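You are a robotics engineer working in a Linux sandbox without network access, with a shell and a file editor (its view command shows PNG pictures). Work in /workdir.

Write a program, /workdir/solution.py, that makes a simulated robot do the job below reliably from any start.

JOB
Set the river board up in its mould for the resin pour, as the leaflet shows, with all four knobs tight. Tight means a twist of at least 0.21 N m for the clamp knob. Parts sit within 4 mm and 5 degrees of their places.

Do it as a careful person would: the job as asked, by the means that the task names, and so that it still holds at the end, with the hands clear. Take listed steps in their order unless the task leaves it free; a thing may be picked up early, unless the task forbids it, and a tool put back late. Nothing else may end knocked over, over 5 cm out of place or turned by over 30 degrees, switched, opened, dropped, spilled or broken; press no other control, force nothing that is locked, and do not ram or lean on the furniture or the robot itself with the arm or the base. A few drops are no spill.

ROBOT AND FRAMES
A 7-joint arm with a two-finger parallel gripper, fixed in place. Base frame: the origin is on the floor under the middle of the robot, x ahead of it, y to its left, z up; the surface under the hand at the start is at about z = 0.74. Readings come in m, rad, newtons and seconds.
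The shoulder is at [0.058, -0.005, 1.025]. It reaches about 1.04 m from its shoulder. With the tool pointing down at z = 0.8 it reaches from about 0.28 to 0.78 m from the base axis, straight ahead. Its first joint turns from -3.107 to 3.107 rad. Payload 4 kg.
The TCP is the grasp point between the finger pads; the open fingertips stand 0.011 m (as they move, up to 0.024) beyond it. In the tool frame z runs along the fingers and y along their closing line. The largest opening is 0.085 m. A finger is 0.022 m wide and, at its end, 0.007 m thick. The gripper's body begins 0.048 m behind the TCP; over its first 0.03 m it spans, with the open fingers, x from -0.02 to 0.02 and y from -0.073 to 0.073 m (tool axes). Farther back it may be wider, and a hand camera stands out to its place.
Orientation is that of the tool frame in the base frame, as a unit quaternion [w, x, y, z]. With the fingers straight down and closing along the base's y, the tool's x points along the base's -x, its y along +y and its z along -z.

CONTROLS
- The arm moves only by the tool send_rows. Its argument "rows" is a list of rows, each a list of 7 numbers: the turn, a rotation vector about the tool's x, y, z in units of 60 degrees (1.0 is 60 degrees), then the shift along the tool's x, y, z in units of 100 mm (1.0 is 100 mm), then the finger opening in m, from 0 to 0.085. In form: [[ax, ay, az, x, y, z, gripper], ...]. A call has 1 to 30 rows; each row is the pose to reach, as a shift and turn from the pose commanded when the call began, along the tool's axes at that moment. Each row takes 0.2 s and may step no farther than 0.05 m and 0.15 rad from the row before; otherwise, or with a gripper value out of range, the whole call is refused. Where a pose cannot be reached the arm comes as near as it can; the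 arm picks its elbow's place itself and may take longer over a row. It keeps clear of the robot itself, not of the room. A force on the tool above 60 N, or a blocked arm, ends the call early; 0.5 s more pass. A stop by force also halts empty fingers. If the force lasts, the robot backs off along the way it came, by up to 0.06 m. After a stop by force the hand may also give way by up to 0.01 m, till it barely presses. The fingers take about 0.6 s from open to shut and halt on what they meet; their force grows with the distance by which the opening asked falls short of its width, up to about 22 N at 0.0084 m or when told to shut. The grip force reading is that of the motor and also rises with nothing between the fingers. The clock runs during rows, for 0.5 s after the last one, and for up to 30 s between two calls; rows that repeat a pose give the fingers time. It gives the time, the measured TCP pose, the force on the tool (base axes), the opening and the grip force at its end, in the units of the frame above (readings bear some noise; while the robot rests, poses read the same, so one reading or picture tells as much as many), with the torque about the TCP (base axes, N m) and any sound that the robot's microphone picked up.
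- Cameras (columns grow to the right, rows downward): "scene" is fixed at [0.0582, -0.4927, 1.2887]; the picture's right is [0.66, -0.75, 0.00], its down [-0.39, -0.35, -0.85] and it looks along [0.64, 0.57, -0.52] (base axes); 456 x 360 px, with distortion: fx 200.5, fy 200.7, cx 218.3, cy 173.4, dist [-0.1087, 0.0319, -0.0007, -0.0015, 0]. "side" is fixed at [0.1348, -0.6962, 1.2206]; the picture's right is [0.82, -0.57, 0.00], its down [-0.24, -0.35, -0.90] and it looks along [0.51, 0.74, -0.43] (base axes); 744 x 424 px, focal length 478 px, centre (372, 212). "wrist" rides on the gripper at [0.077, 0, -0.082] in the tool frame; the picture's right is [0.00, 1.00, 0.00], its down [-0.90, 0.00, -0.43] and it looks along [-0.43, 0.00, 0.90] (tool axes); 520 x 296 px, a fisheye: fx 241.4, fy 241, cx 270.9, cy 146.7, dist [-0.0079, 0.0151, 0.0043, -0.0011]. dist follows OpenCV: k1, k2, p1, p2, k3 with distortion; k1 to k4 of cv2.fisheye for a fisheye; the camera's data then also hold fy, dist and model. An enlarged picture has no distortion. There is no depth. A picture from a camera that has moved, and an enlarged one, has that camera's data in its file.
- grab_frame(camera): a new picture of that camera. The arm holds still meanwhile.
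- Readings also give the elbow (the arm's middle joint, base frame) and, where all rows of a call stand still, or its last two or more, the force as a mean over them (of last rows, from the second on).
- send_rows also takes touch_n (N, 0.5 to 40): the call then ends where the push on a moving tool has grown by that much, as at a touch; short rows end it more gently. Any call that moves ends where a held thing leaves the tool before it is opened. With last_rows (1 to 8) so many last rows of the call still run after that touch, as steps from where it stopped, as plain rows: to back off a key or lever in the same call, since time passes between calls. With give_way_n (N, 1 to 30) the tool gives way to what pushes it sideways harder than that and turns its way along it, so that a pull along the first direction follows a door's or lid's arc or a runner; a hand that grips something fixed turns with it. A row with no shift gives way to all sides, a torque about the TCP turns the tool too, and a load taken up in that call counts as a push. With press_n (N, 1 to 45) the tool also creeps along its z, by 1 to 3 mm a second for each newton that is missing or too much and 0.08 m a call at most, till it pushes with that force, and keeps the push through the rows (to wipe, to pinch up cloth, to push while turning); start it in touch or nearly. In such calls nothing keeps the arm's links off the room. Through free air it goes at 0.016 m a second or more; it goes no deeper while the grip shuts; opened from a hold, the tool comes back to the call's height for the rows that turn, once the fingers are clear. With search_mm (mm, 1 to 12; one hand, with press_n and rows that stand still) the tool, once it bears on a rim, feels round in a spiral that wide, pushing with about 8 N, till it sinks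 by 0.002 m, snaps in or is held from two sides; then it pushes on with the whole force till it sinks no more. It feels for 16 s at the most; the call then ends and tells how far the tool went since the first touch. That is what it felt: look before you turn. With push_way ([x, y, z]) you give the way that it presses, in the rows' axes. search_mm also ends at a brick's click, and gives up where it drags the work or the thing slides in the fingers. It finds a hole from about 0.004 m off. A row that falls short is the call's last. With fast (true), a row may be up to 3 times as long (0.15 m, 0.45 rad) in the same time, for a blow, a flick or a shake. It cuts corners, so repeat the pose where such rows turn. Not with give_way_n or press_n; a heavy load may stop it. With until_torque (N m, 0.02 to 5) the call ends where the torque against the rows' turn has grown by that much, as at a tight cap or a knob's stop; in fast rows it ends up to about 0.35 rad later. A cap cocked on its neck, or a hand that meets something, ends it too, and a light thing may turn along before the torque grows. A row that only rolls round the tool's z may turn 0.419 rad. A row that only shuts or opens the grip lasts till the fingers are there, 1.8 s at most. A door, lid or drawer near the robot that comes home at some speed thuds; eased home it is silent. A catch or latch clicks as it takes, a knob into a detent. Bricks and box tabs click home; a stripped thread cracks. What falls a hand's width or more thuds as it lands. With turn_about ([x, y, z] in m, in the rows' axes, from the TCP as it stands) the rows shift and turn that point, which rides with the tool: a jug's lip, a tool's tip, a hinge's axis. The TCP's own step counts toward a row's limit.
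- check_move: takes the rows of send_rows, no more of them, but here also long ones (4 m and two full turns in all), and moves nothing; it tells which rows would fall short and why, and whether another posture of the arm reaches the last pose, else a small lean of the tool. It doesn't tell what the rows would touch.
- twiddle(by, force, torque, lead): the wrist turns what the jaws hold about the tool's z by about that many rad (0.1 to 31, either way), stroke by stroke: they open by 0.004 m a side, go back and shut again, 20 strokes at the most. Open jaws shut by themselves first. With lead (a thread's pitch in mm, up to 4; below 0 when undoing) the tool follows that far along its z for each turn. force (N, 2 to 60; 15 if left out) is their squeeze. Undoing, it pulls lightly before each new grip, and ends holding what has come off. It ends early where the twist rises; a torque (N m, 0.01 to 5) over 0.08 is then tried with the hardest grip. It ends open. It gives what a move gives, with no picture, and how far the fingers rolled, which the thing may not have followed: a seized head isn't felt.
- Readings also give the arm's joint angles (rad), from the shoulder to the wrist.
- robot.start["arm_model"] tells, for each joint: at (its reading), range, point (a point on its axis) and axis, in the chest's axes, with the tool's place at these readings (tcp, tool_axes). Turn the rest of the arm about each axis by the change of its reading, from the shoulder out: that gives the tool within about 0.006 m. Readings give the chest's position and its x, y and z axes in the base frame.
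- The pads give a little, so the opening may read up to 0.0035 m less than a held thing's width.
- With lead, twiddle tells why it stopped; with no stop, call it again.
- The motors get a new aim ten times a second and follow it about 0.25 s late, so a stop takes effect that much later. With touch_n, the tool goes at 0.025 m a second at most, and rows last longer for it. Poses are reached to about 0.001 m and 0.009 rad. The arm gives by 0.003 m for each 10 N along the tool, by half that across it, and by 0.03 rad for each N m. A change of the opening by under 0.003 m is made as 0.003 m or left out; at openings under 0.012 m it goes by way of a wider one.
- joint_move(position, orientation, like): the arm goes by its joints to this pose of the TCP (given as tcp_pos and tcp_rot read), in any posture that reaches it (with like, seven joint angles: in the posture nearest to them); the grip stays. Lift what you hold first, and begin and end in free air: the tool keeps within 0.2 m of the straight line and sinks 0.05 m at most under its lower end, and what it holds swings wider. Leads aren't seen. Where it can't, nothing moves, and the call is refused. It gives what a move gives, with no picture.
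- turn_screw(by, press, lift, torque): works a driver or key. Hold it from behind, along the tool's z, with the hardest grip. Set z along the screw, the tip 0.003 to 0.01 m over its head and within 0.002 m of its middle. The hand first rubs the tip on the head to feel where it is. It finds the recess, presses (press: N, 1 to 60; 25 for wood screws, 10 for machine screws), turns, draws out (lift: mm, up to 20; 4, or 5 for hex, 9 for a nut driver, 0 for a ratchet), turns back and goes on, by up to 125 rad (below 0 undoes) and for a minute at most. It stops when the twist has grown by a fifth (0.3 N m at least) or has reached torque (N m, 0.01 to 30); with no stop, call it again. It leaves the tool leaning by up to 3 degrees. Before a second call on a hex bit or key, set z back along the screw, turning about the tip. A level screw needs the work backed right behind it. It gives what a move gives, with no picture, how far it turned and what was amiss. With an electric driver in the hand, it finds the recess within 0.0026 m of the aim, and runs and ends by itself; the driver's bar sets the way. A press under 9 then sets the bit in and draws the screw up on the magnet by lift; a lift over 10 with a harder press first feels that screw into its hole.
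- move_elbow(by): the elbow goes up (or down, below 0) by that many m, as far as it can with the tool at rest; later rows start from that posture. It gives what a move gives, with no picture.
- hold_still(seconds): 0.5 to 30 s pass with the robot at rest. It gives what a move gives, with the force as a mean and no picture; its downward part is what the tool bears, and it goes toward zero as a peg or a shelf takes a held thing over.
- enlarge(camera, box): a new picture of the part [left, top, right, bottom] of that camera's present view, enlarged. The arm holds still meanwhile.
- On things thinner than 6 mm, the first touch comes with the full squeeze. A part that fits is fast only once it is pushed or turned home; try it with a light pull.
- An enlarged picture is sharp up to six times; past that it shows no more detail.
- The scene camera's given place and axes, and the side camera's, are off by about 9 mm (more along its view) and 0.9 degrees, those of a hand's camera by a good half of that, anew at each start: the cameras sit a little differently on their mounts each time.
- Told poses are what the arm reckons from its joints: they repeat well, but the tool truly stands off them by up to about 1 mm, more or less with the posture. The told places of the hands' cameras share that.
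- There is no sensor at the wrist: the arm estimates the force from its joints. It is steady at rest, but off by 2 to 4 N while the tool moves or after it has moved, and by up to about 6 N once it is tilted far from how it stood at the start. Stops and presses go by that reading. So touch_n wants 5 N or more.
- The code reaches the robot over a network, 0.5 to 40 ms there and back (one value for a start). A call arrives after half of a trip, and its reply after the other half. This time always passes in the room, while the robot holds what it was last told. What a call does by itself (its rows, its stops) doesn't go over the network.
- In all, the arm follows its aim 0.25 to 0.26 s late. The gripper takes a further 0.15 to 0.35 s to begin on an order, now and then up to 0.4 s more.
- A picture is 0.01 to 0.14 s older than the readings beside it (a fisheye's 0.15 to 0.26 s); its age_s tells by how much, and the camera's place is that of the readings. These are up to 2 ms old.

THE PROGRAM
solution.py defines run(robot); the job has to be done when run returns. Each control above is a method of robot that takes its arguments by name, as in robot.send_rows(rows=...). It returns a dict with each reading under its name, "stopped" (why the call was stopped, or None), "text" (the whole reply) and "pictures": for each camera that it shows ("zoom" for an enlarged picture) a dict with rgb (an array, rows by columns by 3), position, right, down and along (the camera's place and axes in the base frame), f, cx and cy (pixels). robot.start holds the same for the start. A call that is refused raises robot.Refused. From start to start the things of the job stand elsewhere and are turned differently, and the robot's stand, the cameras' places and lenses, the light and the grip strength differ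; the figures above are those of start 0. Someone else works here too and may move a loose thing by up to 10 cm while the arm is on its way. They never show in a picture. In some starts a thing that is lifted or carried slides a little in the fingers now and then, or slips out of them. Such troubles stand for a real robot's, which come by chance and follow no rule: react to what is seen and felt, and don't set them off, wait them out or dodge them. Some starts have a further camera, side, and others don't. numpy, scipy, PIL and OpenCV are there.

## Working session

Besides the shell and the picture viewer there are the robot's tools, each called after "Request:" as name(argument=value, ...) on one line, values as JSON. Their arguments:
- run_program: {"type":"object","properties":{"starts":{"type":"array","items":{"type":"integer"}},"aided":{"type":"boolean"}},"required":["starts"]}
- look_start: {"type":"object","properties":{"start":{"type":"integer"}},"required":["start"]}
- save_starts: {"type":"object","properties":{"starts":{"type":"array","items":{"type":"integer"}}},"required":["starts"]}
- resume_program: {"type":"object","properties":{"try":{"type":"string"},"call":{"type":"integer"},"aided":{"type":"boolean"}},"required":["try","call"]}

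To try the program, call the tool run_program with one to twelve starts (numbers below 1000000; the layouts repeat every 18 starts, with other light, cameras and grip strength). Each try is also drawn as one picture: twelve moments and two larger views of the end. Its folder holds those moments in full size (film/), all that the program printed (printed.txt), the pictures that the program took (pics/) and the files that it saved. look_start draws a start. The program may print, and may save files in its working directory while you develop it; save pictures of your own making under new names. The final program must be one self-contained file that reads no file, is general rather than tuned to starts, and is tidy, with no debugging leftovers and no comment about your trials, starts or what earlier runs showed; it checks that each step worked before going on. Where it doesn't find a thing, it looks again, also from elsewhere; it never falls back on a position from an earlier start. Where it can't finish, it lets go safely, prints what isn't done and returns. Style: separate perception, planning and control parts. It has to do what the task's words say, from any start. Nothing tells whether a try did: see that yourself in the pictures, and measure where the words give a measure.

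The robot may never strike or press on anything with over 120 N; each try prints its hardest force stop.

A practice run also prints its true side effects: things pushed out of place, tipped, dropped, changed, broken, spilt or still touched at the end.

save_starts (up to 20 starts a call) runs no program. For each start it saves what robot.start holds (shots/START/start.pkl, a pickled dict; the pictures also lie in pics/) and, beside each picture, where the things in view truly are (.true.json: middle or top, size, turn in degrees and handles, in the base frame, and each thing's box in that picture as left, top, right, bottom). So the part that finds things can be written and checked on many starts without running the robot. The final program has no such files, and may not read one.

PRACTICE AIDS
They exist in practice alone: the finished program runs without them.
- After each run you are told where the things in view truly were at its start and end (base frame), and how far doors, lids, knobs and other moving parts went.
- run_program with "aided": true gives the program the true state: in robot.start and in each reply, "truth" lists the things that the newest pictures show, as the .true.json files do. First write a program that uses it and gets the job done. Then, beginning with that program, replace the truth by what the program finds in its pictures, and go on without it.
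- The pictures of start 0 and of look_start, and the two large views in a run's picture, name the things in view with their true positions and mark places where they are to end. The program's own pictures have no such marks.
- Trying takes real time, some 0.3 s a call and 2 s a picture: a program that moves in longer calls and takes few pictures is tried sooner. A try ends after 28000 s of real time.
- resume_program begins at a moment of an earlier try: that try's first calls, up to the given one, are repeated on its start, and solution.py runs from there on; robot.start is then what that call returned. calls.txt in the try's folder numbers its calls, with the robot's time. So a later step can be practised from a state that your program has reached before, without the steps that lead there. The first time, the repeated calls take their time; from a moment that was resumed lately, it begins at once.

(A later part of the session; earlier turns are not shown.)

```bash
cd /workdir && cat src/1_geometry.py src/2_models.py
```

```text
"""Sets the river board up in its mould, as the leaflet shows, and tightens the four knobs.

The parts of this file:
  geometry    poses and solid shapes
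  models      the kit, the place of each part in the mould, and the robot's hand
  perception  finds the shapes in the hand camera's pictures and measures their poses
  planning    postures, grasps and clear paths
  control     moves of the arm, picking and placing
  job         the leaflet's steps, each checked before the next
"""
import itertools
from dataclasses import dataclass

import cv2
import numpy as np
from scipy import fft, ndimage
from scipy.spatial.transform import Rotation

# ======================================================================================
# Geometry
# ======================================================================================

MM = 0.001
DEG = np.pi / 180
X, Y, Z = np.eye(3)


def unit(v):
    return v / np.maximum(np.linalg.norm(v, axis=-1, keepdims=True), 1e-12)


def pose(turn=None, position=(0, 0, 0)):
    frame = np.eye(4)
    if turn is not None:
        frame[:3, :3] = turn
    frame[:3, 3] = position
    return frame


def shift(position):
    return pose(position=position)


def spin(rotation_vector, position=(0, 0, 0)):
    return pose(cv2.Rodrigues(np.array(rotation_vector, float))[0], position)


def rotation_vector(frame):
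    return Rotation.from_matrix(frame[:3, :3]).as_rotvec()


def inverse(frame):
    return pose(frame[:3, :3].T, -frame[:3, :3].T @ frame[:3, 3])


def carry(frame, points):
    return points @ frame[:3, :3].T + frame[:3, 3]


def nudge(frame, step, axes=np.eye(3)):
    """The frame shifted by step[:3] and turned about its own origin by step[3:], along these axes."""
    return pose(spin(axes @ step[3:])[:3, :3] @ frame[:3, :3], frame[:3, 3] + axes @ step[:3])


def apart(a, b):
    """Distance and angle between two poses."""
    return np.linalg.norm(a[:3, 3] - b[:3, 3]), np.linalg.norm(rotation_vector(inverse(a) @ b))


def blend(a, b, share):
    step = inverse(a) @ b
    return a @ spin(rotation_vector(step) * share, step[:3, 3] * share)


def align(source, target):
    """The shortest turn that takes one direction to another."""
    axis = np.cross(source, target)
    if np.linalg.norm(axis) < 1e-9:
        axis = np.cross(source, Y if abs(source[0]) > 0.9 else X)
    return spin(unit(axis) * np.arccos(np.clip(source @ target, -1, 1)))


def rectangle(length, width):
    return np.array([(-1, -1), (1, -1), (1, 1), (-1, 1)]) * (length / 2, width / 2)


def circle(diameter, centre=(0, 0), sides=32):
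    angles = np.arange(sides) * 2 * np.pi / sides
    return np.c_[np.cos(angles), np.sin(angles)] * diameter / 2 + centre


def spread(start, end, spacing):
    """Evenly spaced points between two points, without the ends."""
    count = max(1, round(np.linalg.norm(end - start) / spacing))
    return start + np.outer((np.arange(count) + 0.5) / count, end - start)


class Solid:
    """A counter-clockwise outline drawn out along z. Levels (inset, z), from the bottom up, give
    its height, steps and bevels. The measures are given in mm and kept in m."""

    def __init__(self, outline, levels):
        self.outline = np.array(outline, float) * MM
        self.insets, self.heights = np.array(levels, float).T * MM
        self.sides = np.roll(self.outline, -1, 0) - self.outline
        self.outward = unit(self.sides[:, ::-1] * (1, -1))
        low = np.r_[self.outline.min(0), self.heights[0]]
        high = np.r_[self.outline.max(0), self.heights[-1]]
        self.middle, self.half = (low + high) / 2, (high - low) / 2

    def ring(self, level):
        before = np.roll(self.outward, 1, 0)
        mitre = (before + self.outward) / (1 + (before * self.outward).sum(1, keepdims=True))
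        return np.c_[self.outline - self.insets[level] * mitre, np.full(len(mitre), self.heights[level])]

    def outline_distance(self, points):
        rel = points[:, None, :2] - self.outline
        along = np.clip((rel * self.sides).sum(2) / (self.sides ** 2).sum(1), 0, 1)
        gap = np.sqrt(((rel - along[..., None] * self.sides) ** 2).sum(2).min(1))
        spans = (rel[..., 1] < 0) != (np.roll(rel[..., 1], -1, 1) < 0)
        crossings = spans & ((rel * self.outward).sum(2) * self.sides[:, 1] < 0)
        return np.where(crossings.sum(1) % 2, -gap, gap)

    def distance(self, points, reach):
        """Signed distance of points from the solid; only a lower bound where it exceeds reach."""
        excess = np.abs(points - self.middle) - self.half
        distance = excess.max(1)
        near = distance < reach
        if near.any():
            across = self.outline_distance(points[near]) + np.interp(points[near, 2], self.heights, self.insets)
            along = excess[near, 2]
            distance[near] = np.where((across > 0) & (along > 0), np.hypot(across, along), np.maximum(across, along))
        return distance

    def blocks(self, eye, points):
        """Which of the points the solid hides from the eye."""
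        rays = points - eye
        rays[np.abs(rays) < 1e-9] = 1e-9
        bounds = (self.middle + np.array([[-1], [1]]) * self.half - eye)[:, None] / rays
        enter = np.maximum(bounds.min(0).max(1), 0)
        leave = np.minimum(bounds.max(0).min(1), 1)
        hidden = (leave - enter) * np.linalg.norm(rays, axis=1) > MM
        if hidden.any():
            shares = np.linspace(enter[hidden], leave[hidden], 9)[1:-1]
            depth = self.distance((eye + shares[..., None] * rays[hidden]).reshape(-1, 3), 0)
            hidden[hidden] = depth.reshape(shares.shape).min(0) < -0.3 * MM
        return hidden

    def normals(self):
        """The face normals, side by side, of the bottom, of each band between two levels and of the top."""
        bands = [unit(np.c_[self.outward * rise, np.full(len(self.outward), step)])
                 for step, rise in zip(np.diff(self.insets), np.diff(self.heights))]
        return [np.tile(-Z, (len(self.outline), 1)), *bands, np.tile(Z, (len(self.outline), 1))]

    def edges(self):
        """The convex edges: both ends and the normals of the two faces that meet there."""
        normals = self.normals()
        for level in range(len(self.heights)):
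            ring, below, above = self.ring(level), normals[level], normals[level + 1]
            if above[0, 2] > below[0, 2]:
                yield from zip(ring, np.roll(ring, -1, 0), below, above)
            if level and abs(below[0, 2]) < 0.1:
                for edge in zip(self.ring(level - 1), ring, np.roll(below, 1, 0), below):
                    if np.cross(edge[2], edge[3])[2] > 0:
                        yield edge

    def faces(self, spacing):
        """Points all over the surface, with their normals."""
        normals, last = self.normals(), len(self.heights) - 1
        for level in range(last):
            low, high = self.ring(level), self.ring(level + 1)
            for i, normal in enumerate(normals[level + 1]):
                j = (i + 1) % len(low)
                for start, end in zip(spread(low[i], high[i], spacing), spread(low[j], high[j], spacing)):
                    yield from ((point, normal) for point in spread(start, end, spacing))
        xs, ys = (spread(self.middle[[i]] - self.half[i], self.middle[[i]] + self.half[i], spacing) for i in (0, 1))
        grid = np.array(list(itertools.product(xs[:, 0], ys[:, 0])))
        for level, normal in ((0, -Z), (last, Z)):
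            inside = grid[self.outline_distance(grid) < -self.insets[level] - MM]
            yield from ((np.r_[point, self.heights[level]], normal) for point in inside)


def block(x, y, z):
    """A box, given by its range along each axis in mm."""
    return Solid(rectangle(x[1] - x[0], y[1] - y[0]) + (np.mean(x), np.mean(y)), [(0, z[0]), (0, z[1])])


def prism(outline, height, bevel=0):
    top = height / 2
    if not bevel:
        return Solid(outline, [(0, -top), (0, top)])
    return Solid(outline, [(bevel, -top), (0, bevel - top), (0, top - bevel), (bevel, top)])


class Shape:
    """Solids, and round marks (diameter, x, y, z in mm) such as holes on their top or bottom faces."""

    def __init__(self, solids, colour="any", marks=(), spacing=3):
        self.solids, self.colour = solids, colour
        edges = [edge for solid in solids for edge in solid.edges()]
        for diameter, x, y, z in marks:
            rim = np.c_[circle(diameter, (x, y), 24), np.full(24, z)] * MM
            edges += [(a, b, np.sign(z) * Z, np.sign(z) * Z) for a, b in zip(rim, np.roll(rim, -1, 0))]
        samples = np.array([(point, unit(end - start), first, second) for start, end, first, second in edges
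                            for point in spread(start, end, spacing * MM)])
        self.edge_points, self.edge_ways, self.edge_faces = samples[:, 0], samples[:, 1], samples[:, 2:]
        bend = (samples[:, 2] * samples[:, 3]).sum(1)
        self.is_mark = (samples[:, 2] == samples[:, 3]).all(1)
        self.is_sharp = (bend < 0.6) | self.is_mark
        faces = np.array([face for solid in solids for face in solid.faces(1.5 * spacing * MM)])
        self.face_points, self.face_normals = faces[:, 0], faces[:, 1]
        self.corners = np.vstack([solid.ring(level) for solid in solids for level in range(len(solid.heights))])
        self.cloud = np.vstack([self.face_points, self.edge_points[~self.is_mark], self.corners])
        self.size = np.ptp(self.corners, axis=0)
        self.radius = np.linalg.norm(self.corners, axis=1).max()


@dataclass(eq=False)
class Body:
    """A shape at a pose."""
    shape: Shape
    pose: np.ndarray

    @property
    def position(self):
        return self.pose[:3, 3]

    def moved(self, frame):
        return Body(self.shape, frame @ self.pose)

    def cloud(self):
        return carry(self.pose, self.shape.cloud)

    def corners(self):
        return carry(self.pose, self.shape.corners)

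    def distance(self, points, reach):
        local = carry(inverse(self.pose), points)
        return np.min([solid.distance(local, reach) for solid in self.shape.solids], axis=0)

    def blocks(self, eye, points):
        back = inverse(self.pose)
        eye, points = carry(back, eye), carry(back, points)
        return np.any([solid.blocks(eye, points) for solid in self.shape.solids], axis=0)


# ======================================================================================
# Models (measures in mm)
# ======================================================================================

TOLD_MOUNT = spin(90 * DEG * Z, (0.0769, 0, -0.0812)) @ spin(-25.5 * DEG * X)
MAX_OPENING = 0.085

FINGER_PAD = Shape([Solid([(-11, -37.5), (11, -37.5), (11, -5), (10.3, -2.5), (8.5, -0.7), (6, 0), (-6, 0),
                           (-8.5, -0.7), (-10.3, -2.5), (-11, -5)], [(0, -6.5), (0, 0)])], spacing=1.5)
FINGER_BACK = Shape([block((-8, 8), (6.5, 13), (-38, -7)), block((-14, 14), (2, 20), (-60, -38)),
                     block((-14, 14), (20, 35), (-60, -42))], spacing=20)
PALM = Shape([block((-20, 20), (-42, 42), (-100, -48)), block((-20, 20), (-75, 75), (-100, -55))], spacing=20)
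WRIST = Shape([block((-56, -30), (-18, 18), (-122, -80)), block((30, 99), (-25, 25), (-122, -81)),
               block((30, 78), (-46, 46), (-168, -133)), Solid(circle(84, sides=12), [(0, -350), (0, -94)])],
              spacing=20)


def fingertip(opening):
    """How far the fingertips stand beyond the TCP: the fingers swing on links of 57 mm."""
    return np.sqrt(0.0572 ** 2 - (opening / 2 - 0.005) ** 2) - 0.0328


def gripper(opening):
    """The gripper's bodies in the tool frame: two pads, two finger backs and the palm."""
    fingers = [spin(turn * Z) @ shift((0, opening / 2, fingertip(opening))) for turn in (0, np.pi)]
    return ([Body(FINGER_PAD, finger @ spin(90 * DEG * X)) for finger in fingers]
            + [Body(FINGER_BACK, finger) for finger in fingers] + [Body(PALM, np.eye(4))])


def hand(opening):
    return gripper(opening) + [Body(WRIST, np.eye(4))]


@dataclass(eq=False)
class Kind:
    """A kind of thing. Its length runs along x, and z points up when it stands as in the mould."""
    name: str
    shape: Shape
    count: int = 1
    same: tuple = (np.eye(4),)       # the turns that leave it as it was
    rests: tuple = (Z,)              # the directions that may point up when it lies about
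    holds: tuple = (0,)              # where along x it can be gripped
    is_round: bool = False


HALF_TURN = {name: spin(np.pi * axis) for name, axis in zip("xyz", (X, Y, Z))}
ANY_WAY_ROUND = (np.eye(4), *HALF_TURN.values())
ROUND = tuple(spin(angle * DEG * Z) for angle in range(0, 360, 15))

STUDS = [(x, y) for y in (79, -79) for x in (95, -95)]
NOTCHES = (-48, 0, 48)
PALE_NOTCH_FLOORS, DARK_NOTCH_FLOORS = (28, 22, 18.8), (21.5, 27.5, 30.7)
SLAB_BACK = 22.4


def slab(colour, side, bank, floors):
    """A slab whose straight edge lies on that side of x. Its bank (x, width) and the floors of
    its dovetail notches are measured from that edge."""
    xs, widths = np.array(bank, float).T
    outline = [(124, 0), (-124, 0)] + [point for point in bank if min(abs(point[0] - x) for x in NOTCHES) > 12]
    for x, floor in zip(NOTCHES, floors):
        left, right = np.interp((x - 10.5, x + 10.5), xs, widths)
        at = next(i for i, point in enumerate(outline) if i > 1 and point[0] > x)
        outline[at:at] = [(x - 13 + (left - floor) / 8, left), (x - 13, floor),
                          (x + 13, floor), (x + 13 - (right - floor) / 8, right)]
    outline = [(x, side * (SLAB_BACK - width)) for x, width in outline][::side]
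    rings = [(diameter, x, 0, 10) for diameter in (25.2, 28.6) for x in (-95, 95)]
    return Shape([prism(outline, 20)], colour, rings)


def holes(diameter, pitch, height):
    return [(diameter, x * pitch / 2, 0, z * height / 2) for x in (-1, 1) for z in (-1, 1)]


ALONG = (0, 20, -20, 40, -40, 60, -60)
BASE = Kind("base", Shape([block((-165, 165), (-100, 100), (-20, 0))]
                          + [Solid(circle(8, stud, 16), [(0, 0), (0, 70), (1, 71)]) for stud in STUDS],
                          "white", spacing=4), same=(np.eye(4), HALF_TURN["z"]))
TRAYS = [Kind("tray", Shape([prism(rectangle(330, width), 8)], "grey", spacing=4), same=ANY_WAY_ROUND)
         for width in (270, 260)]
LEAFLET = Kind("leaflet", Shape([prism(rectangle(420, 297), 4)], "white", spacing=6),
               rests=(np.array([0, np.cos(30 * DEG), np.sin(30 * DEG)]),))
LONG_WALL = Kind("long wall", Shape([prism([
    (-150, -9), (150, -9), (150, 9), (137.4, 9), (137.4, 4), (124.6, 4), (124.6, 9),
    (-124.6, 9), (-124.6, 4), (-137.4, 4), (-137.4, 9), (-150, 9)], 40)], "blue", holes(9, 190, 40)),
    2, (np.eye(4), HALF_TURN["y"]), (Z, Y, -Y), ALONG)
SHORT_WALL = Kind("short wall", Shape([prism(rectangle(148.8, 12), 40, 1)], "blue"), 2, ANY_WAY_ROUND, (Z, Y), ALONG)
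PALE_SLAB = Kind("pale slab", slab("pale", 1, [
    (-124, 49.4), (-117, 50.4), (-100, 53.8), (-86, 54.2), (-74, 54.8), (-66, 53.8), (-58, 51.6), (-37.5, 47.8),
    (-24, 44), (-10.5, 42.4), (10.5, 40.7), (20, 41.2), (30, 40.9), (37.5, 41.7), (58, 42.5), (76, 43.9),
    (93, 42.1), (109, 43.1), (124, 43.1)], PALE_NOTCH_FLOORS), rests=(Z, -Z, -Y, Y), holds=(24, -24))
DARK_SLAB = Kind("dark slab", slab("dark", -1, [
    (-124, 44.6), (-117, 43.8), (-107, 42), (-91, 41), (-82, 39.2), (-75, 38.4), (-66, 39.4), (-59, 39.7),
    (-37.5, 42.9), (-30, 44.9), (-20, 46.5), (-10.5, 49.7), (10, 52.3), (25, 53.8), (32, 53.2), (37.5, 52.2),
    (58.5, 50.6), (67, 49), (76, 48), (88, 48.4), (101, 47.2), (111, 48.1), (118, 48.5), (124, 47.7)],
    DARK_NOTCH_FLOORS), rests=(Z, -Z, Y, -Y), holds=(24, -24))
KEY = Kind("key", Shape([prism([(-44, -12.5), (0, -7), (44, -12.5), (44, 12.5), (0, 7), (-44, 12.5)], 30, 1)],
                        "red", spacing=2), 3, ANY_WAY_ROUND, (Z, Y), (0, 15, -15, 30, -30))
PAD = Kind("pad", Shape([prism(circle(24), 20)], "yellow", spacing=2), 4,
           ROUND + tuple(turn @ HALF_TURN["x"] for turn in ROUND), (Z, X), is_round=True)
BAR = Kind("bar", Shape([prism(rectangle(192, 22), 16)], "steel", holes(10.4, 158, 16)),
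           2, ANY_WAY_ROUND, (Z, Y), ALONG[:5])
KNOB = Kind("knob", Shape([Solid(circle(30), [(7, -13), (7, -7), (0, -7), (0, 7)])], "black",
                          [(9.5, 0, 0, 7), (8, 0, 0, -13)], spacing=2), 4, ROUND, (Z, X, -Z), is_round=True)
KIT = (LONG_WALL, PALE_SLAB, DARK_SLAB, BAR, SHORT_WALL, KEY, PAD, KNOB)
```

```bash
cd /workdir && cat src/3_vision.py src/4_sight.py
```

```text
# ======================================================================================
# Perception
# ======================================================================================

# The middle and the spread of log(red / green), log(blue / green) and log(brightness).
COLOURS = {
    "white": ((0.0, -0.02, 5.40), (0.09, 0.09, 0.45)),
    "grey": ((-0.01, 0.02, 4.75), (0.07, 0.08, 0.45)),
    "steel": ((0.0, 0.01, 5.00), (0.08, 0.09, 0.80)),
    "black": ((0.0, 0.0, 3.80), (0.11, 0.11, 0.65)),
    "blue": ((-0.38, 0.33, 4.40), (0.21, 0.17, 0.90)),
    "dark": ((0.22, -0.14, 4.20), (0.13, 0.10, 0.65)),
    "pale": ((0.21, -0.36, 4.95), (0.10, 0.14, 0.65)),
    "red": ((0.60, -0.12, 4.35), (0.23, 0.14, 0.80)),
    "yellow": ((0.23, -1.05, 4.75), (0.15, 0.33, 0.70)),
    "any": ((0, 0, 0), (99, 99, 99)),
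}


def colour_features(rgb):
    logs = np.log(rgb + 8)
    return np.stack([logs[..., 0] - logs[..., 1], logs[..., 2] - logs[..., 1], np.log(rgb.mean(-1) + 8)], -1)


def likeness(rgb, colour):
    """How well pixels match a colour, from 0 to 1."""
    middle, width = np.array(COLOURS[colour], np.float32)
    return 1 / (1 + ((((colour_features(rgb) - middle) / width) ** 2).sum(-1) / 2) ** 2)


def white_balance(pictures):
    """The gains that make the nearly grey pixels of the pictures grey."""
    pixels = np.vstack([picture["rgb"][::6, ::6].reshape(-1, 3) for picture in pictures]).astype(float)
    tints = colour_features(pixels[(pixels.min(1) > 50) & (pixels.max(1) < 245)])[:, :2]
    cast = np.zeros(2)
    for _ in range(6):
        cast = np.average(tints, 0, np.exp(-((tints - cast) ** 2).sum(1) / (2 * 0.07 ** 2)))
    gains = np.exp([-cast[0], 0, -cast[1]])
    return gains / gains.mean()


class View:
    """An undistorted picture of the hand camera, with the tool's pose and opening at that time."""

    def __init__(self, picture, opening, gains):
        axes = np.column_stack([picture[name] for name in ("right", "down", "along")])
        told = pose(Rotation.from_matrix(axes).as_matrix(), picture["position"])
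        self.tool = told @ inverse(TOLD_MOUNT)
        self.opening = opening
        self.focal = picture["f"]
        self.centre = np.array([picture["cx"], picture["cy"]]) - 0.5
        self.image = cv2.GaussianBlur((picture["rgb"] * gains).astype(np.float32), (0, 0), 0.7)
        self.extent = np.array(self.image.shape[1::-1])
        self.slopes = [cv2.Scharr(self.image, cv2.CV_32F, *order) / 32 for order in ((1, 0), (0, 1))]
        self.light = cv2.GaussianBlur(self.image.mean(2), (0, 0), 2) + 20

    def project(self, points):
        """Pixels of points that are given in the camera's frame."""
        return points[..., :2] / np.maximum(points[..., 2:], 0.01) * self.focal + self.centre

    def shows(self, points, border=3):
        pixels = self.project(points)
        return (points[..., 2] > 0.02) & ((pixels > border) & (pixels < self.extent - 1 - border)).all(-1)

    def edges_across(self, pixels, normals, span, colour, coloured, count=4):
        """The clearest edges along each normal: their offsets in pixels and their weights (0 to 1).
        Where coloured is set, an edge should have the colour on the side that its normal points to."""
        steps = np.arange(-np.ceil(span) - 1, np.ceil(span) + 1.25, 0.5)
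        track = pixels[:, None] + steps[:, None] * normals[:, None]
        right, down = (sample(slope, track) for slope in self.slopes)
        nx, ny = normals.T[:, :, None, None]
        across = np.linalg.norm(right * nx + down * ny, axis=2)
        along = np.linalg.norm(right * ny - down * nx, axis=2)
        before, here, after = across[:, :-2], across[:, 1:-1], across[:, 2:]
        contrast = np.maximum(across - 0.7 * along, 0)[:, 1:-1] / sample(self.light, track)[:, 1:-1]
        inner = likeness(sample(self.image, track[:, 1:-1] + 2.5 * normals[:, None]), colour)
        weights = clarity(contrast) * ((here > before) & (here >= after))
        weights *= np.where(coloured[:, None], np.minimum(0.3 + 1.5 * inner, 1), 1)
        offsets = steps[1:-1] + 0.25 * (after - before) / np.maximum(2 * here - before - after, 1e-6)
        best = np.argsort(-weights, axis=1)[:, :count]
        return np.take_along_axis(np.clip(offsets, -99, 99), best, 1), np.take_along_axis(weights, best, 1)


def sample(image, pixels):
    return cv2.remap(image, pixels.astype(np.float32), None, cv2.INTER_LINEAR, borderMode=cv2.BORDER_REPLICATE)


def clarity(contrast):
    return contrast ** 2 / (contrast ** 2 + 0.05 ** 2)


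def in_sight(view, points, hiders):
    """Which points (camera frame) lie in the picture and behind none of the hiders."""
    seen = view.shows(points)
    for hider in hiders:
        if seen.any():
            seen[seen] = ~hider.blocks(np.zeros(3), points[seen])
    return seen


class Outline:
    """The edges of a body (camera frame) that a view should show, and the edges found near them."""

    def __init__(self, view, body, hiders, span):
        shape = body.shape
        facing = np.einsum("nij,nj->ni", shape.edge_faces, inverse(body.pose)[:3, 3] - shape.edge_points) > 0
        rim = facing[:, 0] != facing[:, 1]
        drawn = np.flatnonzero(rim | (shape.is_sharp & facing.any(1)))
        own = in_sight(view, carry(body.pose, shape.edge_points[drawn]), [body])
        outside = ~view.shows(carry(body.pose, shape.edge_points[drawn]))
        chosen = drawn[own][in_sight(view, carry(body.pose, shape.edge_points[drawn[own]]), hiders)]
        self.view, self.points = view, shape.edge_points[chosen]
        self.share = len(chosen) / max(own.sum() + outside.sum(), 1)
        self.pixels = self.pixels_at(body.pose)
        way = view.project(carry(body.pose, self.points + 0.1 * MM * shape.edge_ways[chosen])) - self.pixels
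        inward = self.points - 0.1 * MM * shape.edge_faces[chosen].sum(1)
        self.normals = unit(way[:, ::-1] * (1, -1))
        self.normals[((view.project(carry(body.pose, inward)) - self.pixels) * self.normals).sum(1) < 0] *= -1
        # An edge counts by its length in the picture; a crease between two lit faces counts half.
        scale = view.focal / np.maximum(carry(body.pose, self.points)[:, 2], 0.02)
        self.worth = np.minimum(np.linalg.norm(way, axis=1) / (0.1 * MM * scale), 1)
        self.worth *= np.where(rim[chosen] | shape.is_mark[chosen], 1, 0.5)
        self.slack = np.hypot(0.7, 0.25 * MM * scale)
        self.offsets = self.weights = np.zeros((0, 4))
        if len(chosen):
            self.offsets, self.weights = view.edges_across(self.pixels, self.normals, span,
                                                           shape.colour, ~shape.is_mark[chosen])

    def pixels_at(self, frame):
        return self.view.project(carry(frame, self.points))

    def travel(self, frame):
        """How far each edge moves across itself when the body goes to that pose."""
        return ((self.pixels_at(frame) - self.pixels) * self.normals).sum(1)

    def score(self):
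        """The share of the outline that lies on edges of the picture."""
        hits = (self.weights * np.exp(-0.5 * (self.offsets / self.slack[:, None]) ** 2)).max(1, initial=0)
        return hits @ self.worth / (self.worth.sum() + 2)


def match_edges(sightings, poses_for, doubt, span):
    """Finds the parameters that lay the shapes' outlines on the edges of the pictures.

    sightings: (view, shape, hiders) for each outline, the hiders in the camera's frame.
    poses_for: gives the shapes' poses in the camera's frame for a vector of parameters.
    doubt: how far each parameter may be from zero. span: how far to look, in pixels.
    Returns the parameters and the outlines that they give."""
    doubt = np.asarray(doubt, float)
    size, noise = len(doubt), np.random.default_rng(0)

    def outlines_at(guess, reach):
        return [Outline(view, Body(shape, frame), hiders, reach)
                for (view, shape, hiders), frame in zip(sightings, poses_for(guess * doubt))]

    guess = np.zeros(size)
    for reach, tries in ((span, 32), (max(span / 3, 2.5), 8), (2, 1)):
        outlines = outlines_at(guess, reach)
        offsets, weights, worth, slack = (np.concatenate([getattr(outline, name) for outline in outlines])
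                                          for name in ("offsets", "weights", "worth", "slack"))
        if len(worth) < 8:
            break
        slopes = np.column_stack([
            np.concatenate([outline.travel(frame) for outline, frame in zip(outlines, poses_for(near * doubt))])
            for near in guess + 0.01 * np.eye(size)]) / 0.01
        worth = worth * min(1, 30 * len(outlines) / worth.sum())
        scatter = np.linalg.inv(np.eye(size) + slopes.T @ slopes * 4 * size / (len(worth) * reach ** 2))
        steps = noise.multivariate_normal(np.zeros(size), scatter, tries)
        steps[0] = 0
        for blur in np.geomspace(max(reach / 3, 1), 0.8, 6).tolist() + [0.8] * 3:
            miss = offsets - (steps @ slopes.T)[..., None]
            belief = weights * np.exp(-0.5 * (miss / np.maximum(blur, 0.7 * slack)[:, None]) ** 2)
            belief *= (worth / (belief.sum(2) + 0.2) / (0.6 * blur) ** 2)[..., None]
            stiffness = (slopes.T * belief.sum(2)[:, None]) @ slopes + np.eye(size)
            pull = (belief * miss).sum(2) @ slopes - guess - steps
            steps += np.linalg.solve(stiffness, pull[..., None])[..., 0]
        miss = offsets - (steps @ slopes.T)[..., None]
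        merit = (weights * np.exp(-0.5 * (miss / slack[:, None]) ** 2)).max(2) @ worth
        guess = guess + steps[np.argmax(merit - 0.25 * ((guess + steps) ** 2).sum(1))]
    return guess * doubt, outlines_at(guess, 2)


PLAUSIBLE, GOOD = 0.35, 0.6      # qualities of a match


@dataclass(eq=False)
class Thing(Body):
    """A body of some kind, with the quality (0 to 1) of the match that gave its pose."""
    kind: Kind
    quality: float = 0

    def overlaps(self, other, depth=4 * MM):
        if np.linalg.norm(self.position - other.position) > self.shape.radius + other.shape.radius:
            return False
        middles = carry(self.pose, self.shape.face_points - depth * self.shape.face_normals)
        return (other.distance(middles, 0) < 0).mean() > 0.1


def resting(kind, up, support):
    """The pose at x = y = 0 of a thing that lies on a level support with that direction up."""
    frame = align(up, Z)
    frame[2, 3] = support - carry(frame, kind.shape.corners)[:, 2].min()
    return frame


class Plan:
    """How a resting thing looks from straight above, at the height that holds most of its outline."""

    def __init__(self, kind, up):
        shape, frame = kind.shape, resting(kind, up, 0)
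        facing = shape.edge_faces @ up > 0.02
        drawn = (facing[:, 0] != facing[:, 1]) | (shape.is_mark & facing[:, 0])
        points, ways = carry(frame, shape.edge_points[drawn]), shape.edge_ways[drawn] @ frame[:3, :3].T
        heights = np.sort(points[:, 2])
        crowd = (np.abs(heights - heights[:, None]) < 4 * MM).sum(1)
        self.level = heights[np.argmax(crowd > 0.9 * crowd.max())]
        near = (np.abs(points[:, 2] - self.level) < 16 * MM) & (np.abs(ways[:, 2]) < 0.7)
        self.edges = points[near] @ (1, 1j, 0)
        self.slants = np.exp(2j * np.angle(ways[near] @ (1, 1j, 0)))
        faces = carry(frame, shape.face_points[shape.face_normals @ up > 0.3])
        self.inside = faces[np.abs(faces[:, 2] - self.level) < 16 * MM] @ (1, 1j, 0)
        around = np.concatenate([self.edges + side * 6 * MM * np.sqrt(-self.slants) for side in (1, -1)])
        self.outside = around[np.abs(around[:, None] - faces @ (1, 1j, 0)).min(1) > 5.5 * MM]
        self.cell = max(2 * MM, shape.radius / 55)
        repeats = any(np.allclose(turn[:3, :3] @ up, up) and np.trace(turn) < 0.01 for turn in kind.same)
        span = np.pi if repeats or kind is LONG_WALL else 2 * np.pi
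        count = 1 if kind.is_round and abs(up[2]) > 0.9 else int(span * shape.radius / (2 * self.cell)) + 1
        self.yaws = np.arange(count) * span / count

    def spectra(self, yaw, size):
        """The Fourier transforms of its edge and colour masks when it is turned by yaw."""
        masks = np.zeros((3, *size), np.float32)
        slants = self.slants * np.exp(2j * yaw) / len(self.edges)
        for layer, points, values in ((0, self.edges, slants.real), (1, self.edges, slants.imag),
                                      (2, self.inside, 0.8 / len(self.inside)),
                                      (2, self.outside, -0.3 / len(self.outside))):
            cells = -points * np.exp(1j * yaw) / self.cell
            np.add.at(masks[layer], (np.round(cells.real).astype(int), np.round(cells.imag).astype(int)), values)
        return fft.rfft2(masks)


class Sight:
    """Finds things in views and measures their poses in the robot's base frame."""

    def __init__(self, table):
        self.mount = TOLD_MOUNT
        self.table = table
        self.plans = {}

    def camera(self, view):
        return view.tool @ self.mount

    def sighting(self, view, body, others):
        """The view, the body's shape, and what may hide the body, in the camera's frame."""
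        back, eye = inverse(self.camera(view)), self.camera(view)[:3, 3]
        way, length = unit(body.position - eye), np.linalg.norm(body.position - eye)
        hiders = [part.moved(inverse(self.mount)) for part in gripper(view.opening)]
        for other in others:
            nearest = eye + way * np.clip((other.position - eye) @ way, 0, length)
            if other is not body and np.linalg.norm(other.position - nearest) < other.shape.radius + body.shape.radius:
                hiders.append(other.moved(back))
        return view, body.shape, hiders

    def outline(self, view, body, others):
        return Outline(view, body.moved(inverse(self.camera(view))), self.sighting(view, body, others)[2], 2)

    def best_views(self, body, views, others, count=1):
        """The views that show the body best."""
        worth = [self.outline(view, body, others).share ** 2 / np.linalg.norm(body.position - self.camera(view)[:3, 3])
                 for view in views]
        return [views[i] for i in np.argsort(worth)[::-1][:count] if worth[i] > 0]

    def colour_match(self, view, thing, hiders):
        shape, body = thing.shape, thing.moved(inverse(self.camera(view)))
        rays = unit(inverse(body.pose)[:3, 3] - shape.face_points)
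        points = carry(body.pose, shape.face_points[(rays * shape.face_normals).sum(1) > 0.3])
        points = points[::len(points) // 150 + 1]
        points = points[in_sight(view, points, hiders)]
        if not len(points):
            return 0
        return likeness(sample(view.image, view.project(points)[None])[0], shape.colour).mean()

    def refine(self, kind, guess, views, others, doubt, axes=np.eye(3)):
        """Fits a thing to the views. doubt: how far off the guess may be, along and about the axes."""
        body = Body(kind.shape, guess)
        sightings = [self.sighting(view, body, others) for view in views]
        backs = [inverse(self.camera(view)) for view in views]
        scale = max(view.focal / np.linalg.norm(carry(back, body.position)) for view, back in zip(views, backs))
        span = np.clip(2 * scale * np.hypot(max(doubt[:3]), 0.5 * max(doubt[3:]) * kind.shape.radius), 3, 40)
        step, outlines = match_edges(sightings, lambda x: [back @ nudge(guess, x, axes) for back in backs], doubt, span)
        thing = Thing(kind.shape, nudge(guess, step, axes), kind)
        shares = np.array([outline.share for outline in outlines])
        edges = shares @ [outline.score() for outline in outlines] / max(shares.sum(), 0.25)
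        colour = self.colour_match(views[shares.argmax()], thing, sightings[shares.argmax()][2])
        thing.quality = edges * min(1, 0.3 + 1.4 * colour)
        return thing

    def levels_under(self, body, others):
        """The heights of the table and of the other things' tops beneath a body, the likeliest first."""
        points = np.vstack([body.cloud()[::7], np.tile(body.position, (len(body.shape.cloud) // 7, 1))])
        heights = np.full(len(points), self.table)
        for other in others:
            top = other.position[2] if other.kind is BASE else other.corners()[:, 2].max()
            if other.kind is not LEAFLET:
                over = other.distance(points * (1, 1, 0) + (0, 0, top - MM), 0) < 0
                heights[over] = np.maximum(heights[over], top)
        levels, counts = np.unique(heights.round(3), return_counts=True)
        return levels[np.argsort(-counts)[:2]]

    def settle(self, kind, guess, views, others, off=4 * MM, thorough=False):
        """Fits a thing that lies about near the guess. It counts as level unless a tilt fits clearly better."""
        def best_of(starts, doubt, own_axes=False):
            return max((self.refine(kind, start, views, others, doubt, start[:3, :3] if own_axes else np.eye(3))
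                        for start in starts), key=lambda thing: thing.quality)

        up = max(kind.rests + (X, -X), key=lambda rest: guess[2, :3] @ rest) if kind in KIT else kind.rests[0]
        if kind.is_round and abs(guess[2, 2]) < 0.7:
            up = unit(guess[2, :3] * (1, 1, 0))
        level = align(guess[:3, :3] @ up, Z) @ pose(guess[:3, :3])
        height = resting(kind, up, 0)[2, 3]
        supports = self.levels_under(Body(kind.shape, guess), others) if kind in KIT else [self.table]
        starts = [shift((*guess[:2, 3], support + height)) @ level @ turn for support in supports
                  for turn in ((np.eye(4), HALF_TURN["z"]) if kind is LONG_WALL else (np.eye(4),))]
        swing = 0.2 if kind.is_round else 1.5 * off / kind.shape.radius
        flat = best_of(starts, (off, off, 0.5 * MM, 0.002, 0.002, swing))
        if kind not in KIT or (len(supports) == 1 and flat.quality > GOOD and not thorough):
            return flat
        starts = [flat.pose, guess]
        if kind.is_round:
            tilts = ((25, 60), (55, 45), (90, 30), (120, 60)) if thorough else ((25, 90),)
            starts += [spin(tilt * DEG * spin(way * DEG * Z)[:3, 0], flat.position)
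                       for tilt, step in tilts for way in range(0, 360, step)]
        elif thorough and flat.quality < GOOD:
            starts += [flat.pose @ spin(roll * DEG * X) for roll in (-25, -12, 12, 25)]
            starts += [shift(0.01 * Z) @ flat.pose @ spin(side * 0.015 / kind.shape.radius * Y) for side in (-1, 1)]
        pitch = 0.2 if kind.is_round else 5 * MM / kind.shape.radius
        tilted = best_of(starts, (off, off, off, 0.2 if kind.is_round else 0.1, pitch, pitch), own_axes=True)
        return tilted if tilted.quality > flat.quality + 0.08 else flat

    def ground_map(self, views, grid, colour):
        """Edge directions and the likeness of a colour at the points of a level grid."""
        total, weight = np.zeros((3, *grid.shape[:2]), np.float32), np.full(grid.shape[:2], 1e-9, np.float32)
        for view in views:
            points = carry(inverse(self.camera(view)), grid).astype(np.float32)
            pixels = view.project(points)
            fingers = np.zeros(view.image.shape[:2], np.float32)
            for part in gripper(view.opening):
                hull = cv2.convexHull(view.project(carry(inverse(self.mount), part.corners())).astype(np.int32))
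                cv2.fillConvexPoly(fingers, hull, 1)
            seen = ndimage.binary_erosion(view.shows(points) & (sample(fingers, pixels) == 0), iterations=2)
            image = sample(view.image, pixels)
            dy, dx = (cv2.Scharr(image, cv2.CV_32F, *order) / 32 for order in ((1, 0), (0, 1)))
            across = np.stack([(dy ** 2 - dx ** 2).sum(2), -2 * (dx * dy).sum(2)])
            power = np.hypot(*across) + 1e-6
            strength = clarity(np.sqrt(power) / (cv2.blur(image.mean(2), (3, 3)) + 20) / 2)
            trust = seen / (points ** 2).sum(2) ** 2
            total += trust * np.concatenate([across / power * strength, likeness(image, colour)[None]])
            weight += trust
        return total / weight

    def candidates(self, kind, up, views, area, support, count):
        """The poses within an area (low and high corner) where the thing's plan matches best."""
        plan = self.plans.get((kind, tuple(up))) or self.plans.setdefault((kind, tuple(up)), Plan(kind, up))
        low = np.array(area[0]) - kind.shape.radius
        size = [fft.next_fast_len(int(n), True) for n in (np.array(area[1]) + kind.shape.radius - low) / plan.cell]
        xs, ys = (start + np.arange(n) * plan.cell for start, n in zip(low, size))
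        grid = np.stack(np.broadcast_arrays(xs[:, None], ys, support + plan.level), -1)
        ground = fft.rfft2(self.ground_map(views, grid, kind.shape.colour).astype(np.float32))
        best, yaws = np.zeros(size), np.zeros(size)
        for yaw in plan.yaws:
            match = fft.irfft2((ground * plan.spectra(yaw, size)).sum(0), size)
            yaws[match > best] = yaw
            best = np.maximum(best, match)
        peaks = np.argwhere((best == ndimage.maximum_filter(best, 9)) & (best > 0.45))
        return [shift((xs[i], ys[j], 0)) @ spin(yaws[i, j] * Z) @ resting(kind, up, support)
                for i, j in sorted(peaks, key=lambda peak: -best[tuple(peak)])[:count]]

    def search(self, kind, views, area, others, count, supports=(4 * MM,)):
        """Up to count things of a kind, apart from the others, best first."""
        found, chosen = [], []
        for support, up in itertools.product(supports, kind.rests):
            for guess in self.candidates(kind, up, views, area, self.table + support, 2 * kind.count + 3):
                body = Thing(kind.shape, guess, kind)
                known = [thing for thing in others + found if thing.kind in KIT and thing.quality > GOOD]
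                seeing = self.best_views(body, views, others, 3)
                if seeing and not any(body.overlaps(other) for other in known):
                    found.append(self.settle(kind, guess, seeing, others))
            chosen = []
            for thing in sorted(found, key=lambda thing: -thing.quality):
                if thing.quality > PLAUSIBLE and not any(thing.overlaps(other) for other in others + chosen):
                    chosen.append(thing)
            if sum(thing.quality > GOOD for thing in chosen) >= count:
                break
        return chosen[:count]
```

```bash
cd /workdir && cat dev/util.py dev/build.py dev/t6.py dev/t7.py dev/exp_head.py
```

```text
import os,sys,pickle,json,time,glob
os.system('python /workdir/dev/build.py')
sys.path.insert(0,'/workdir/dev')
from sol import *
np.set_printoptions(precision=3,suppress=True,linewidth=200)
def draw(view,outlines,k=2,crop=None):
    im=cv2.resize(view.image[...,::-1].clip(0,255).astype(np.uint8),None,fx=k,fy=k,interpolation=cv2.INTER_CUBIC)
    for o in outlines:
        if not len(o.pixels): continue
        hits=(o.weights*np.exp(-0.5*(o.offsets/o.slack[:,None])**2)).max(1)
        for p,h in zip(o.pixels,hits):
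            cv2.circle(im,tuple(((p+0.5)*k*16-8).astype(int)),14,(0,255,0) if h>0.4 else (255,0,255),-1,cv2.LINE_AA,4)
    return im
def grid(ims,cols,out='tmp/m.png',size=None):
    if size: ims=[cv2.resize(i,None,fx=size/max(i.shape[:2]),fy=size/max(i.shape[:2]),interpolation=cv2.INTER_AREA) for i in ims]
    h=max(i.shape[0] for i in ims); w=max(i.shape[1] for i in ims)
    m=np.zeros((h*((len(ims)+cols-1)//cols),w*cols,3),np.uint8)
    for n,i in enumerate(ims): m[n//cols*h:n//cols*h+i.shape[0],n%cols*w:n%cols*w+i.shape[1]]=i
    cv2.imwrite(out,m)
def truth(s):
    d={}
    for f in glob.glob(f'/workdir/shots/{s%18}/pics/*.true.json'):
        for t in json.load(open(f))['things']: d[tuple(t['centre'])]=t
    return list(d.values())
def vec(T): return np.r_[T[:3,3],rotation_vector(T)]*1000
def load010(s):
    res=pickle.load(open('/workdir/tmp/mounts.pkl','rb'))
    res[6]=(TOLD_MOUNT@spin(np.array([7.4,3.3,-7.0])*1e-3,np.array([4.8,0.3,-10.7])*1e-3),spin(-90*DEG*Z,(0.48,0.08,0.76)))
    log=pickle.load(open(f'/workdir/runs/010_start{s}/log.pkl','rb'))
    return res[s][0],res[s][1],log
def loadpic(f):
    c=json.load(open(f[:-4]+'.json')); c['rgb']=cv2.imread(f)[...,::-1].copy()
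    return c

def views010(log,tag='s'):
    g=white_balance([l['pic'] for l in log if l['tag']=='s'])
    return [View(l['pic'],l['width'],g) for l in log if l['tag']==tag]
import glob,sys
src=''.join(open(f).read() for f in sorted(glob.glob('/workdir/src/[0-9]_*.py')))
open('/workdir/dev/sol.py','w').write(src)
extra=''.join('\n\n'+open(f).read() for f in sys.argv[1:] if f!='final')
if len(sys.argv)>1: open('/workdir/solution.py','w').write(src+extra)
from util import *
names={'long mould wall':LONG_WALL,'short mould wall':SHORT_WALL,'pale wood slab':PALE_SLAB,'dark wood slab':DARK_SLAB,'bow-tie key':KEY,'pressure pad':PAD,'hold-down bar':BAR,'mould base':BASE}
ims=[]
for s in map(int,sys.argv[1:]):
    M,B,log=load010(s); V=[View(l['pic'],l['width']) for l in log if l['tag']=='s']
    S=Sight(0.74); S.mount=M; things=[]; line=''
    for k in (BASE,LEAFLET,*TRAYS,*KIT):
        t0=time.time()
        F=S.search(k,V,((0.15,-0.55),(0.95,0.85)),things,k.count,(4*MM,) if k in KIT else (0,)); things+=F
        line+=f'\n {k.name} {time.time()-t0:.1f}s'
        for f in F:
            tr=[t for t in truth(s) if names[t['name']] is k]
            tilt=np.degrees(np.arccos(abs(f.pose[2,2])))
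            if tr:
                t=min(tr,key=lambda t:np.linalg.norm(f.position[:2]-t['centre'][:2])); e=np.linalg.norm(f.position-t['centre'])*1000 if k is not BASE else 0
                line+=f' [{f.quality:.2f} e{e:.0f} t{tilt:.0f}/{min(t["tilt"],180-t["tilt"]):.0f}]'
            else: line+=f' [{f.quality:.2f} {f.position.round(3)} t{tilt:.0f}]'
    print(s,line)
    for v in (V[1],V[2],V[3],V[6]): ims.append(draw(v,[S.outline(v,t,things) for t in things]))
grid(ims[:4],2,size=900)
from util import *
import sol
# calibrate with fingers + one base view, then measure leaflet / trays
res={}
old=pickle.load(open('tmp/mounts.pkl','rb'))
for s in (1,2,5,6,10,13,14,16):
    M0,B,log=load010(s); vb=views010(log,'b')[0]; vf=views010(log,'f')[0]
    M=TOLD_MOUNT; pads=gripper(vf.opening)[:2]
    def S(M): return [(vf,p.shape,[b.moved(inverse(M)) for b in gripper(vf.opening)[2:]]) for p in pads]
    for d,span in ((.006,45),(.003,12)):
        x,O=match_edges(S(M),lambda x:[inverse(nudge(M,x))@p.pose for p in pads],[d]*3+[.004]*3,span); M=nudge(M,x)
    Sg=Sight(0.74); Sg.mount=M
    Bt=Sg.refine(BASE,B,[vb],[],[.006]*3+[.012]*2+[.02]).pose
    B0=pose(align(Bt[:3,2],Z)[:3,:3]@Bt[:3,:3],Bt[:3,3])
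    for span in (10,3):
        x,O=match_edges(S(M)+[Sg.sighting(vb,Body(BASE.shape,B0),[])],lambda x:[inverse(nudge(M,x[:6]))@p.pose for p in pads]+[inverse(vb.tool@nudge(M,x[:6]))@nudge(B0,np.r_[x[6:9],0,0,x[9]])],[.002]*3+[.01]*3+[.004]*3+[.01],span)
        M=nudge(M,x[:6]); B0=nudge(B0,np.r_[x[6:9],0,0,x[9]])
    print(s,np.round([o.score() for o in O],2),vec(M@inverse(M0)).round(1),(B0[:3,3]*1000).round(1),white_balance([l['pic'] for l in log]).round(2))
    res[s]=(M,B0)
pickle.dump(res,open('tmp/mounts2.pkl','wb'))
import numpy as np, cv2, pickle, time
from scipy.spatial.transform import Rotation as Rot
np.set_printoptions(precision=4,suppress=True,linewidth=200)
def rotm(v): return cv2.Rodrigues(np.asarray(v,float))[0]
def rotv(R): return Rot.from_matrix(R).as_rotvec()
def pose(R=None,p=(0,0,0)):
    T=np.eye(4)
    if R is not None: T[:3,:3]=R
    T[:3,3]=p; return T
def inv(T): return pose(T[:3,:3].T,-T[:3,:3].T@T[:3,3])
def Rq(q): return Rot.from_quat([q[1],q[2],q[3],q[0]]).as_matrix()
def down(yaw=0, pitch=0, roll=0):
    "yaw: direction of tool x (camera side); pitch>0 leans tool z toward tool x"
    return rotm([0,0,yaw]) @ np.diag([1.,-1,-1]) @ rotm([0,pitch,0]) @ rotm([roll,0,0])
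MOUNT=pose(rotm([0,0,np.pi/2])@rotm([np.radians(-25.5),0,0]),[0.0769,0,-0.0812])
class Kin:
    def __init__(s,start):
        m=start['arm_model']; C=np.array(start['chest axes']).T; o=np.array(start['chest position'])
        s.q0=np.array(m['at']); s.lim=np.array(m['range'])
        s.ax=np.array(m['axis'])@C.T; s.ax/=np.linalg.norm(s.ax,axis=1)[:,None]
        s.pt=np.array(m['point'])@C.T+o
        s.T0=pose(Rot.from_matrix(C@np.array(m['tool_axes']).T).as_matrix(), C@m['tcp']+o)
    def fk(s,q):
        R=np.eye(3); t=np.zeros(3); A=np.empty((7,3)); P=np.empty((7,3))
        for i in range(7):
            A[i]=R@s.ax[i]; P[i]=R@s.pt[i]+t
            Ri=rotm(s.ax[i]*(q[i]-s.q0[i]))
            t=t+R@(s.pt[i]-Ri@s.pt[i]); R=R@Ri
        T=pose(R,t)@s.T0
        J=np.vstack([np.cross(A,T[:3,3]-P).T,A.T])
        return T,J,P
    def ik(s,T,q,n=60):
        q=np.array(q,float); W=np.array([1,1,1,.3,.3,.3])
        for _ in range(n):
            F,J,P=s.fk(q)
            e=np.r_[T[:3,3]-F[:3,3],rotv(T[:3,:3]@F[:3,:3].T)]*W
            if np.linalg.norm(e)<1e-4: return q
            J=J*W[:,None]
            dq=J.T@np.linalg.solve(J@J.T+1e-4*np.eye(6),e)
            q=np.clip(q+dq*min(1,0.4/np.abs(dq).max()),s.lim[:,0]+0.05,s.lim[:,1]-0.05)
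        return None
    def solve(s,T):
        w=T[:3,3]-0.31*T[:3,2]; az=np.arctan2(w[1],w[0]-0.06)
        best=None
        for q7 in (0,2,-2):
            q=s.ik(T,[-az,0.6,0,1.2,0,1.3,q7])
            if q is not None and (best is None or abs(q[2])+abs(q[4])<abs(best[2])+abs(best[4])): best=q
        return best
def proj(c,P):
    d=np.array(P)-c['position']; x,y,z=d@c['right'],d@c['down'],d@c['along']
    r=np.hypot(x,y); th=np.arctan2(r,z); k=c['dist']
    td=th*(1+k[0]*th**2+k[1]*th**4+k[2]*th**6+k[3]*th**8)
    return np.array([c['cx']+c['f']*td*x/r, c['cy']+c['fy']*td*y/r])
class A:
    def __init__(s, robot):
        s.r=robot; s.k=Kin(robot.start); s.log=[]; s.cal=np.eye(4); s.note(robot.start); s.g=0.085; s.C=s.T.copy()
    def note(s,r):
        s.last=r; s.T=pose(Rq(r['tcp_rot']),r['tcp_pos']); s.q=np.array(r['joint angles']); return r
    def err(s,T):
        D=inv(T)@s.T; return np.r_[(s.T[:3,3]-T[:3,3])*1000,rotv(D[:3,:3])*1000].round(1)
    def go(s,T,g=None,hold=0,step=0.045,**kw):
        if g is not None: s.g=g
        D=inv(s.C)@T; s.C=T.copy(); d=D[:3,3]; rv=rotv(D[:3,:3])
        n=int(max(np.linalg.norm(d)/step, np.linalg.norm(rv)/0.14))+1
        rows=[[float(x) for x in list(rv*k/n/np.radians(60))+list(d*k/n*10)+[s.g]] for k in list(range(1,n+1))+[n]*hold]
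        s.note(s.r.send_rows(rows=rows,**kw))
        print('go',s.last['clock'],s.err(T), s.q, s.last['contact_force'],s.last['width'],s.last['stopped'])
        return s.last
    def jump(s,T):
        q=s.k.solve(T)
        if q is None: print('no ik',T[:3,3]); return False
        x,y,z,w=Rot.from_matrix(T[:3,:3]).as_quat()
        try:
            s.note(s.r.joint_move(position=[float(v) for v in T[:3,3]],orientation=[float(v) for v in (w,x,y,z)],like=[float(v) for v in q]))
        except s.r.Refused as e:
            print('refused',e); return False
        s.C=T.copy(); print('jump',s.last['clock'],s.err(T),s.q,q,s.last['contact_force'],s.last['stopped']); return True
    def still(s,t=0.5):
        return s.note(s.r.hold_still(seconds=t))
    def zoom(s,P,half,tag=''):
        Tc=s.T@MOUNT@s.cal; c=dict(s.r.start['pictures']['wrist']); c.update(position=Tc[:3,3],right=Tc[:3,0],down=Tc[:3,1],along=Tc[:3,2])
        u=proj(c,P); u=np.clip(u,[half,half],[520-half,296-half])
        r=s.r.enlarge(camera='wrist', box=[float(u[0]-half),float(u[1]-half),float(u[0]+half),float(u[1]+half)])
        s.log.append(dict(tag=tag,pic=r['pictures']['zoom'],T=s.T.copy(),C=s.C.copy(),q=s.q.copy(),width=s.last['width'],P=np.array(P)))
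        return r
    def view(s,P,h,yaw,tilt=0,off=0.2):
        "camera h from P; line of sight tilted by tilt from the vertical (toward -tool x); P sits off rad above the picture's middle"
        pitch=np.radians(25.5)-off-tilt
        R=down(yaw,pitch); sight=down(yaw,-tilt)[:,2]
        return pose(R,np.array(P)-sight*h-R@MOUNT[:3,3])
    def save(s,name='log.pkl'):
        pickle.dump(s.log,open(name,'wb'))
```

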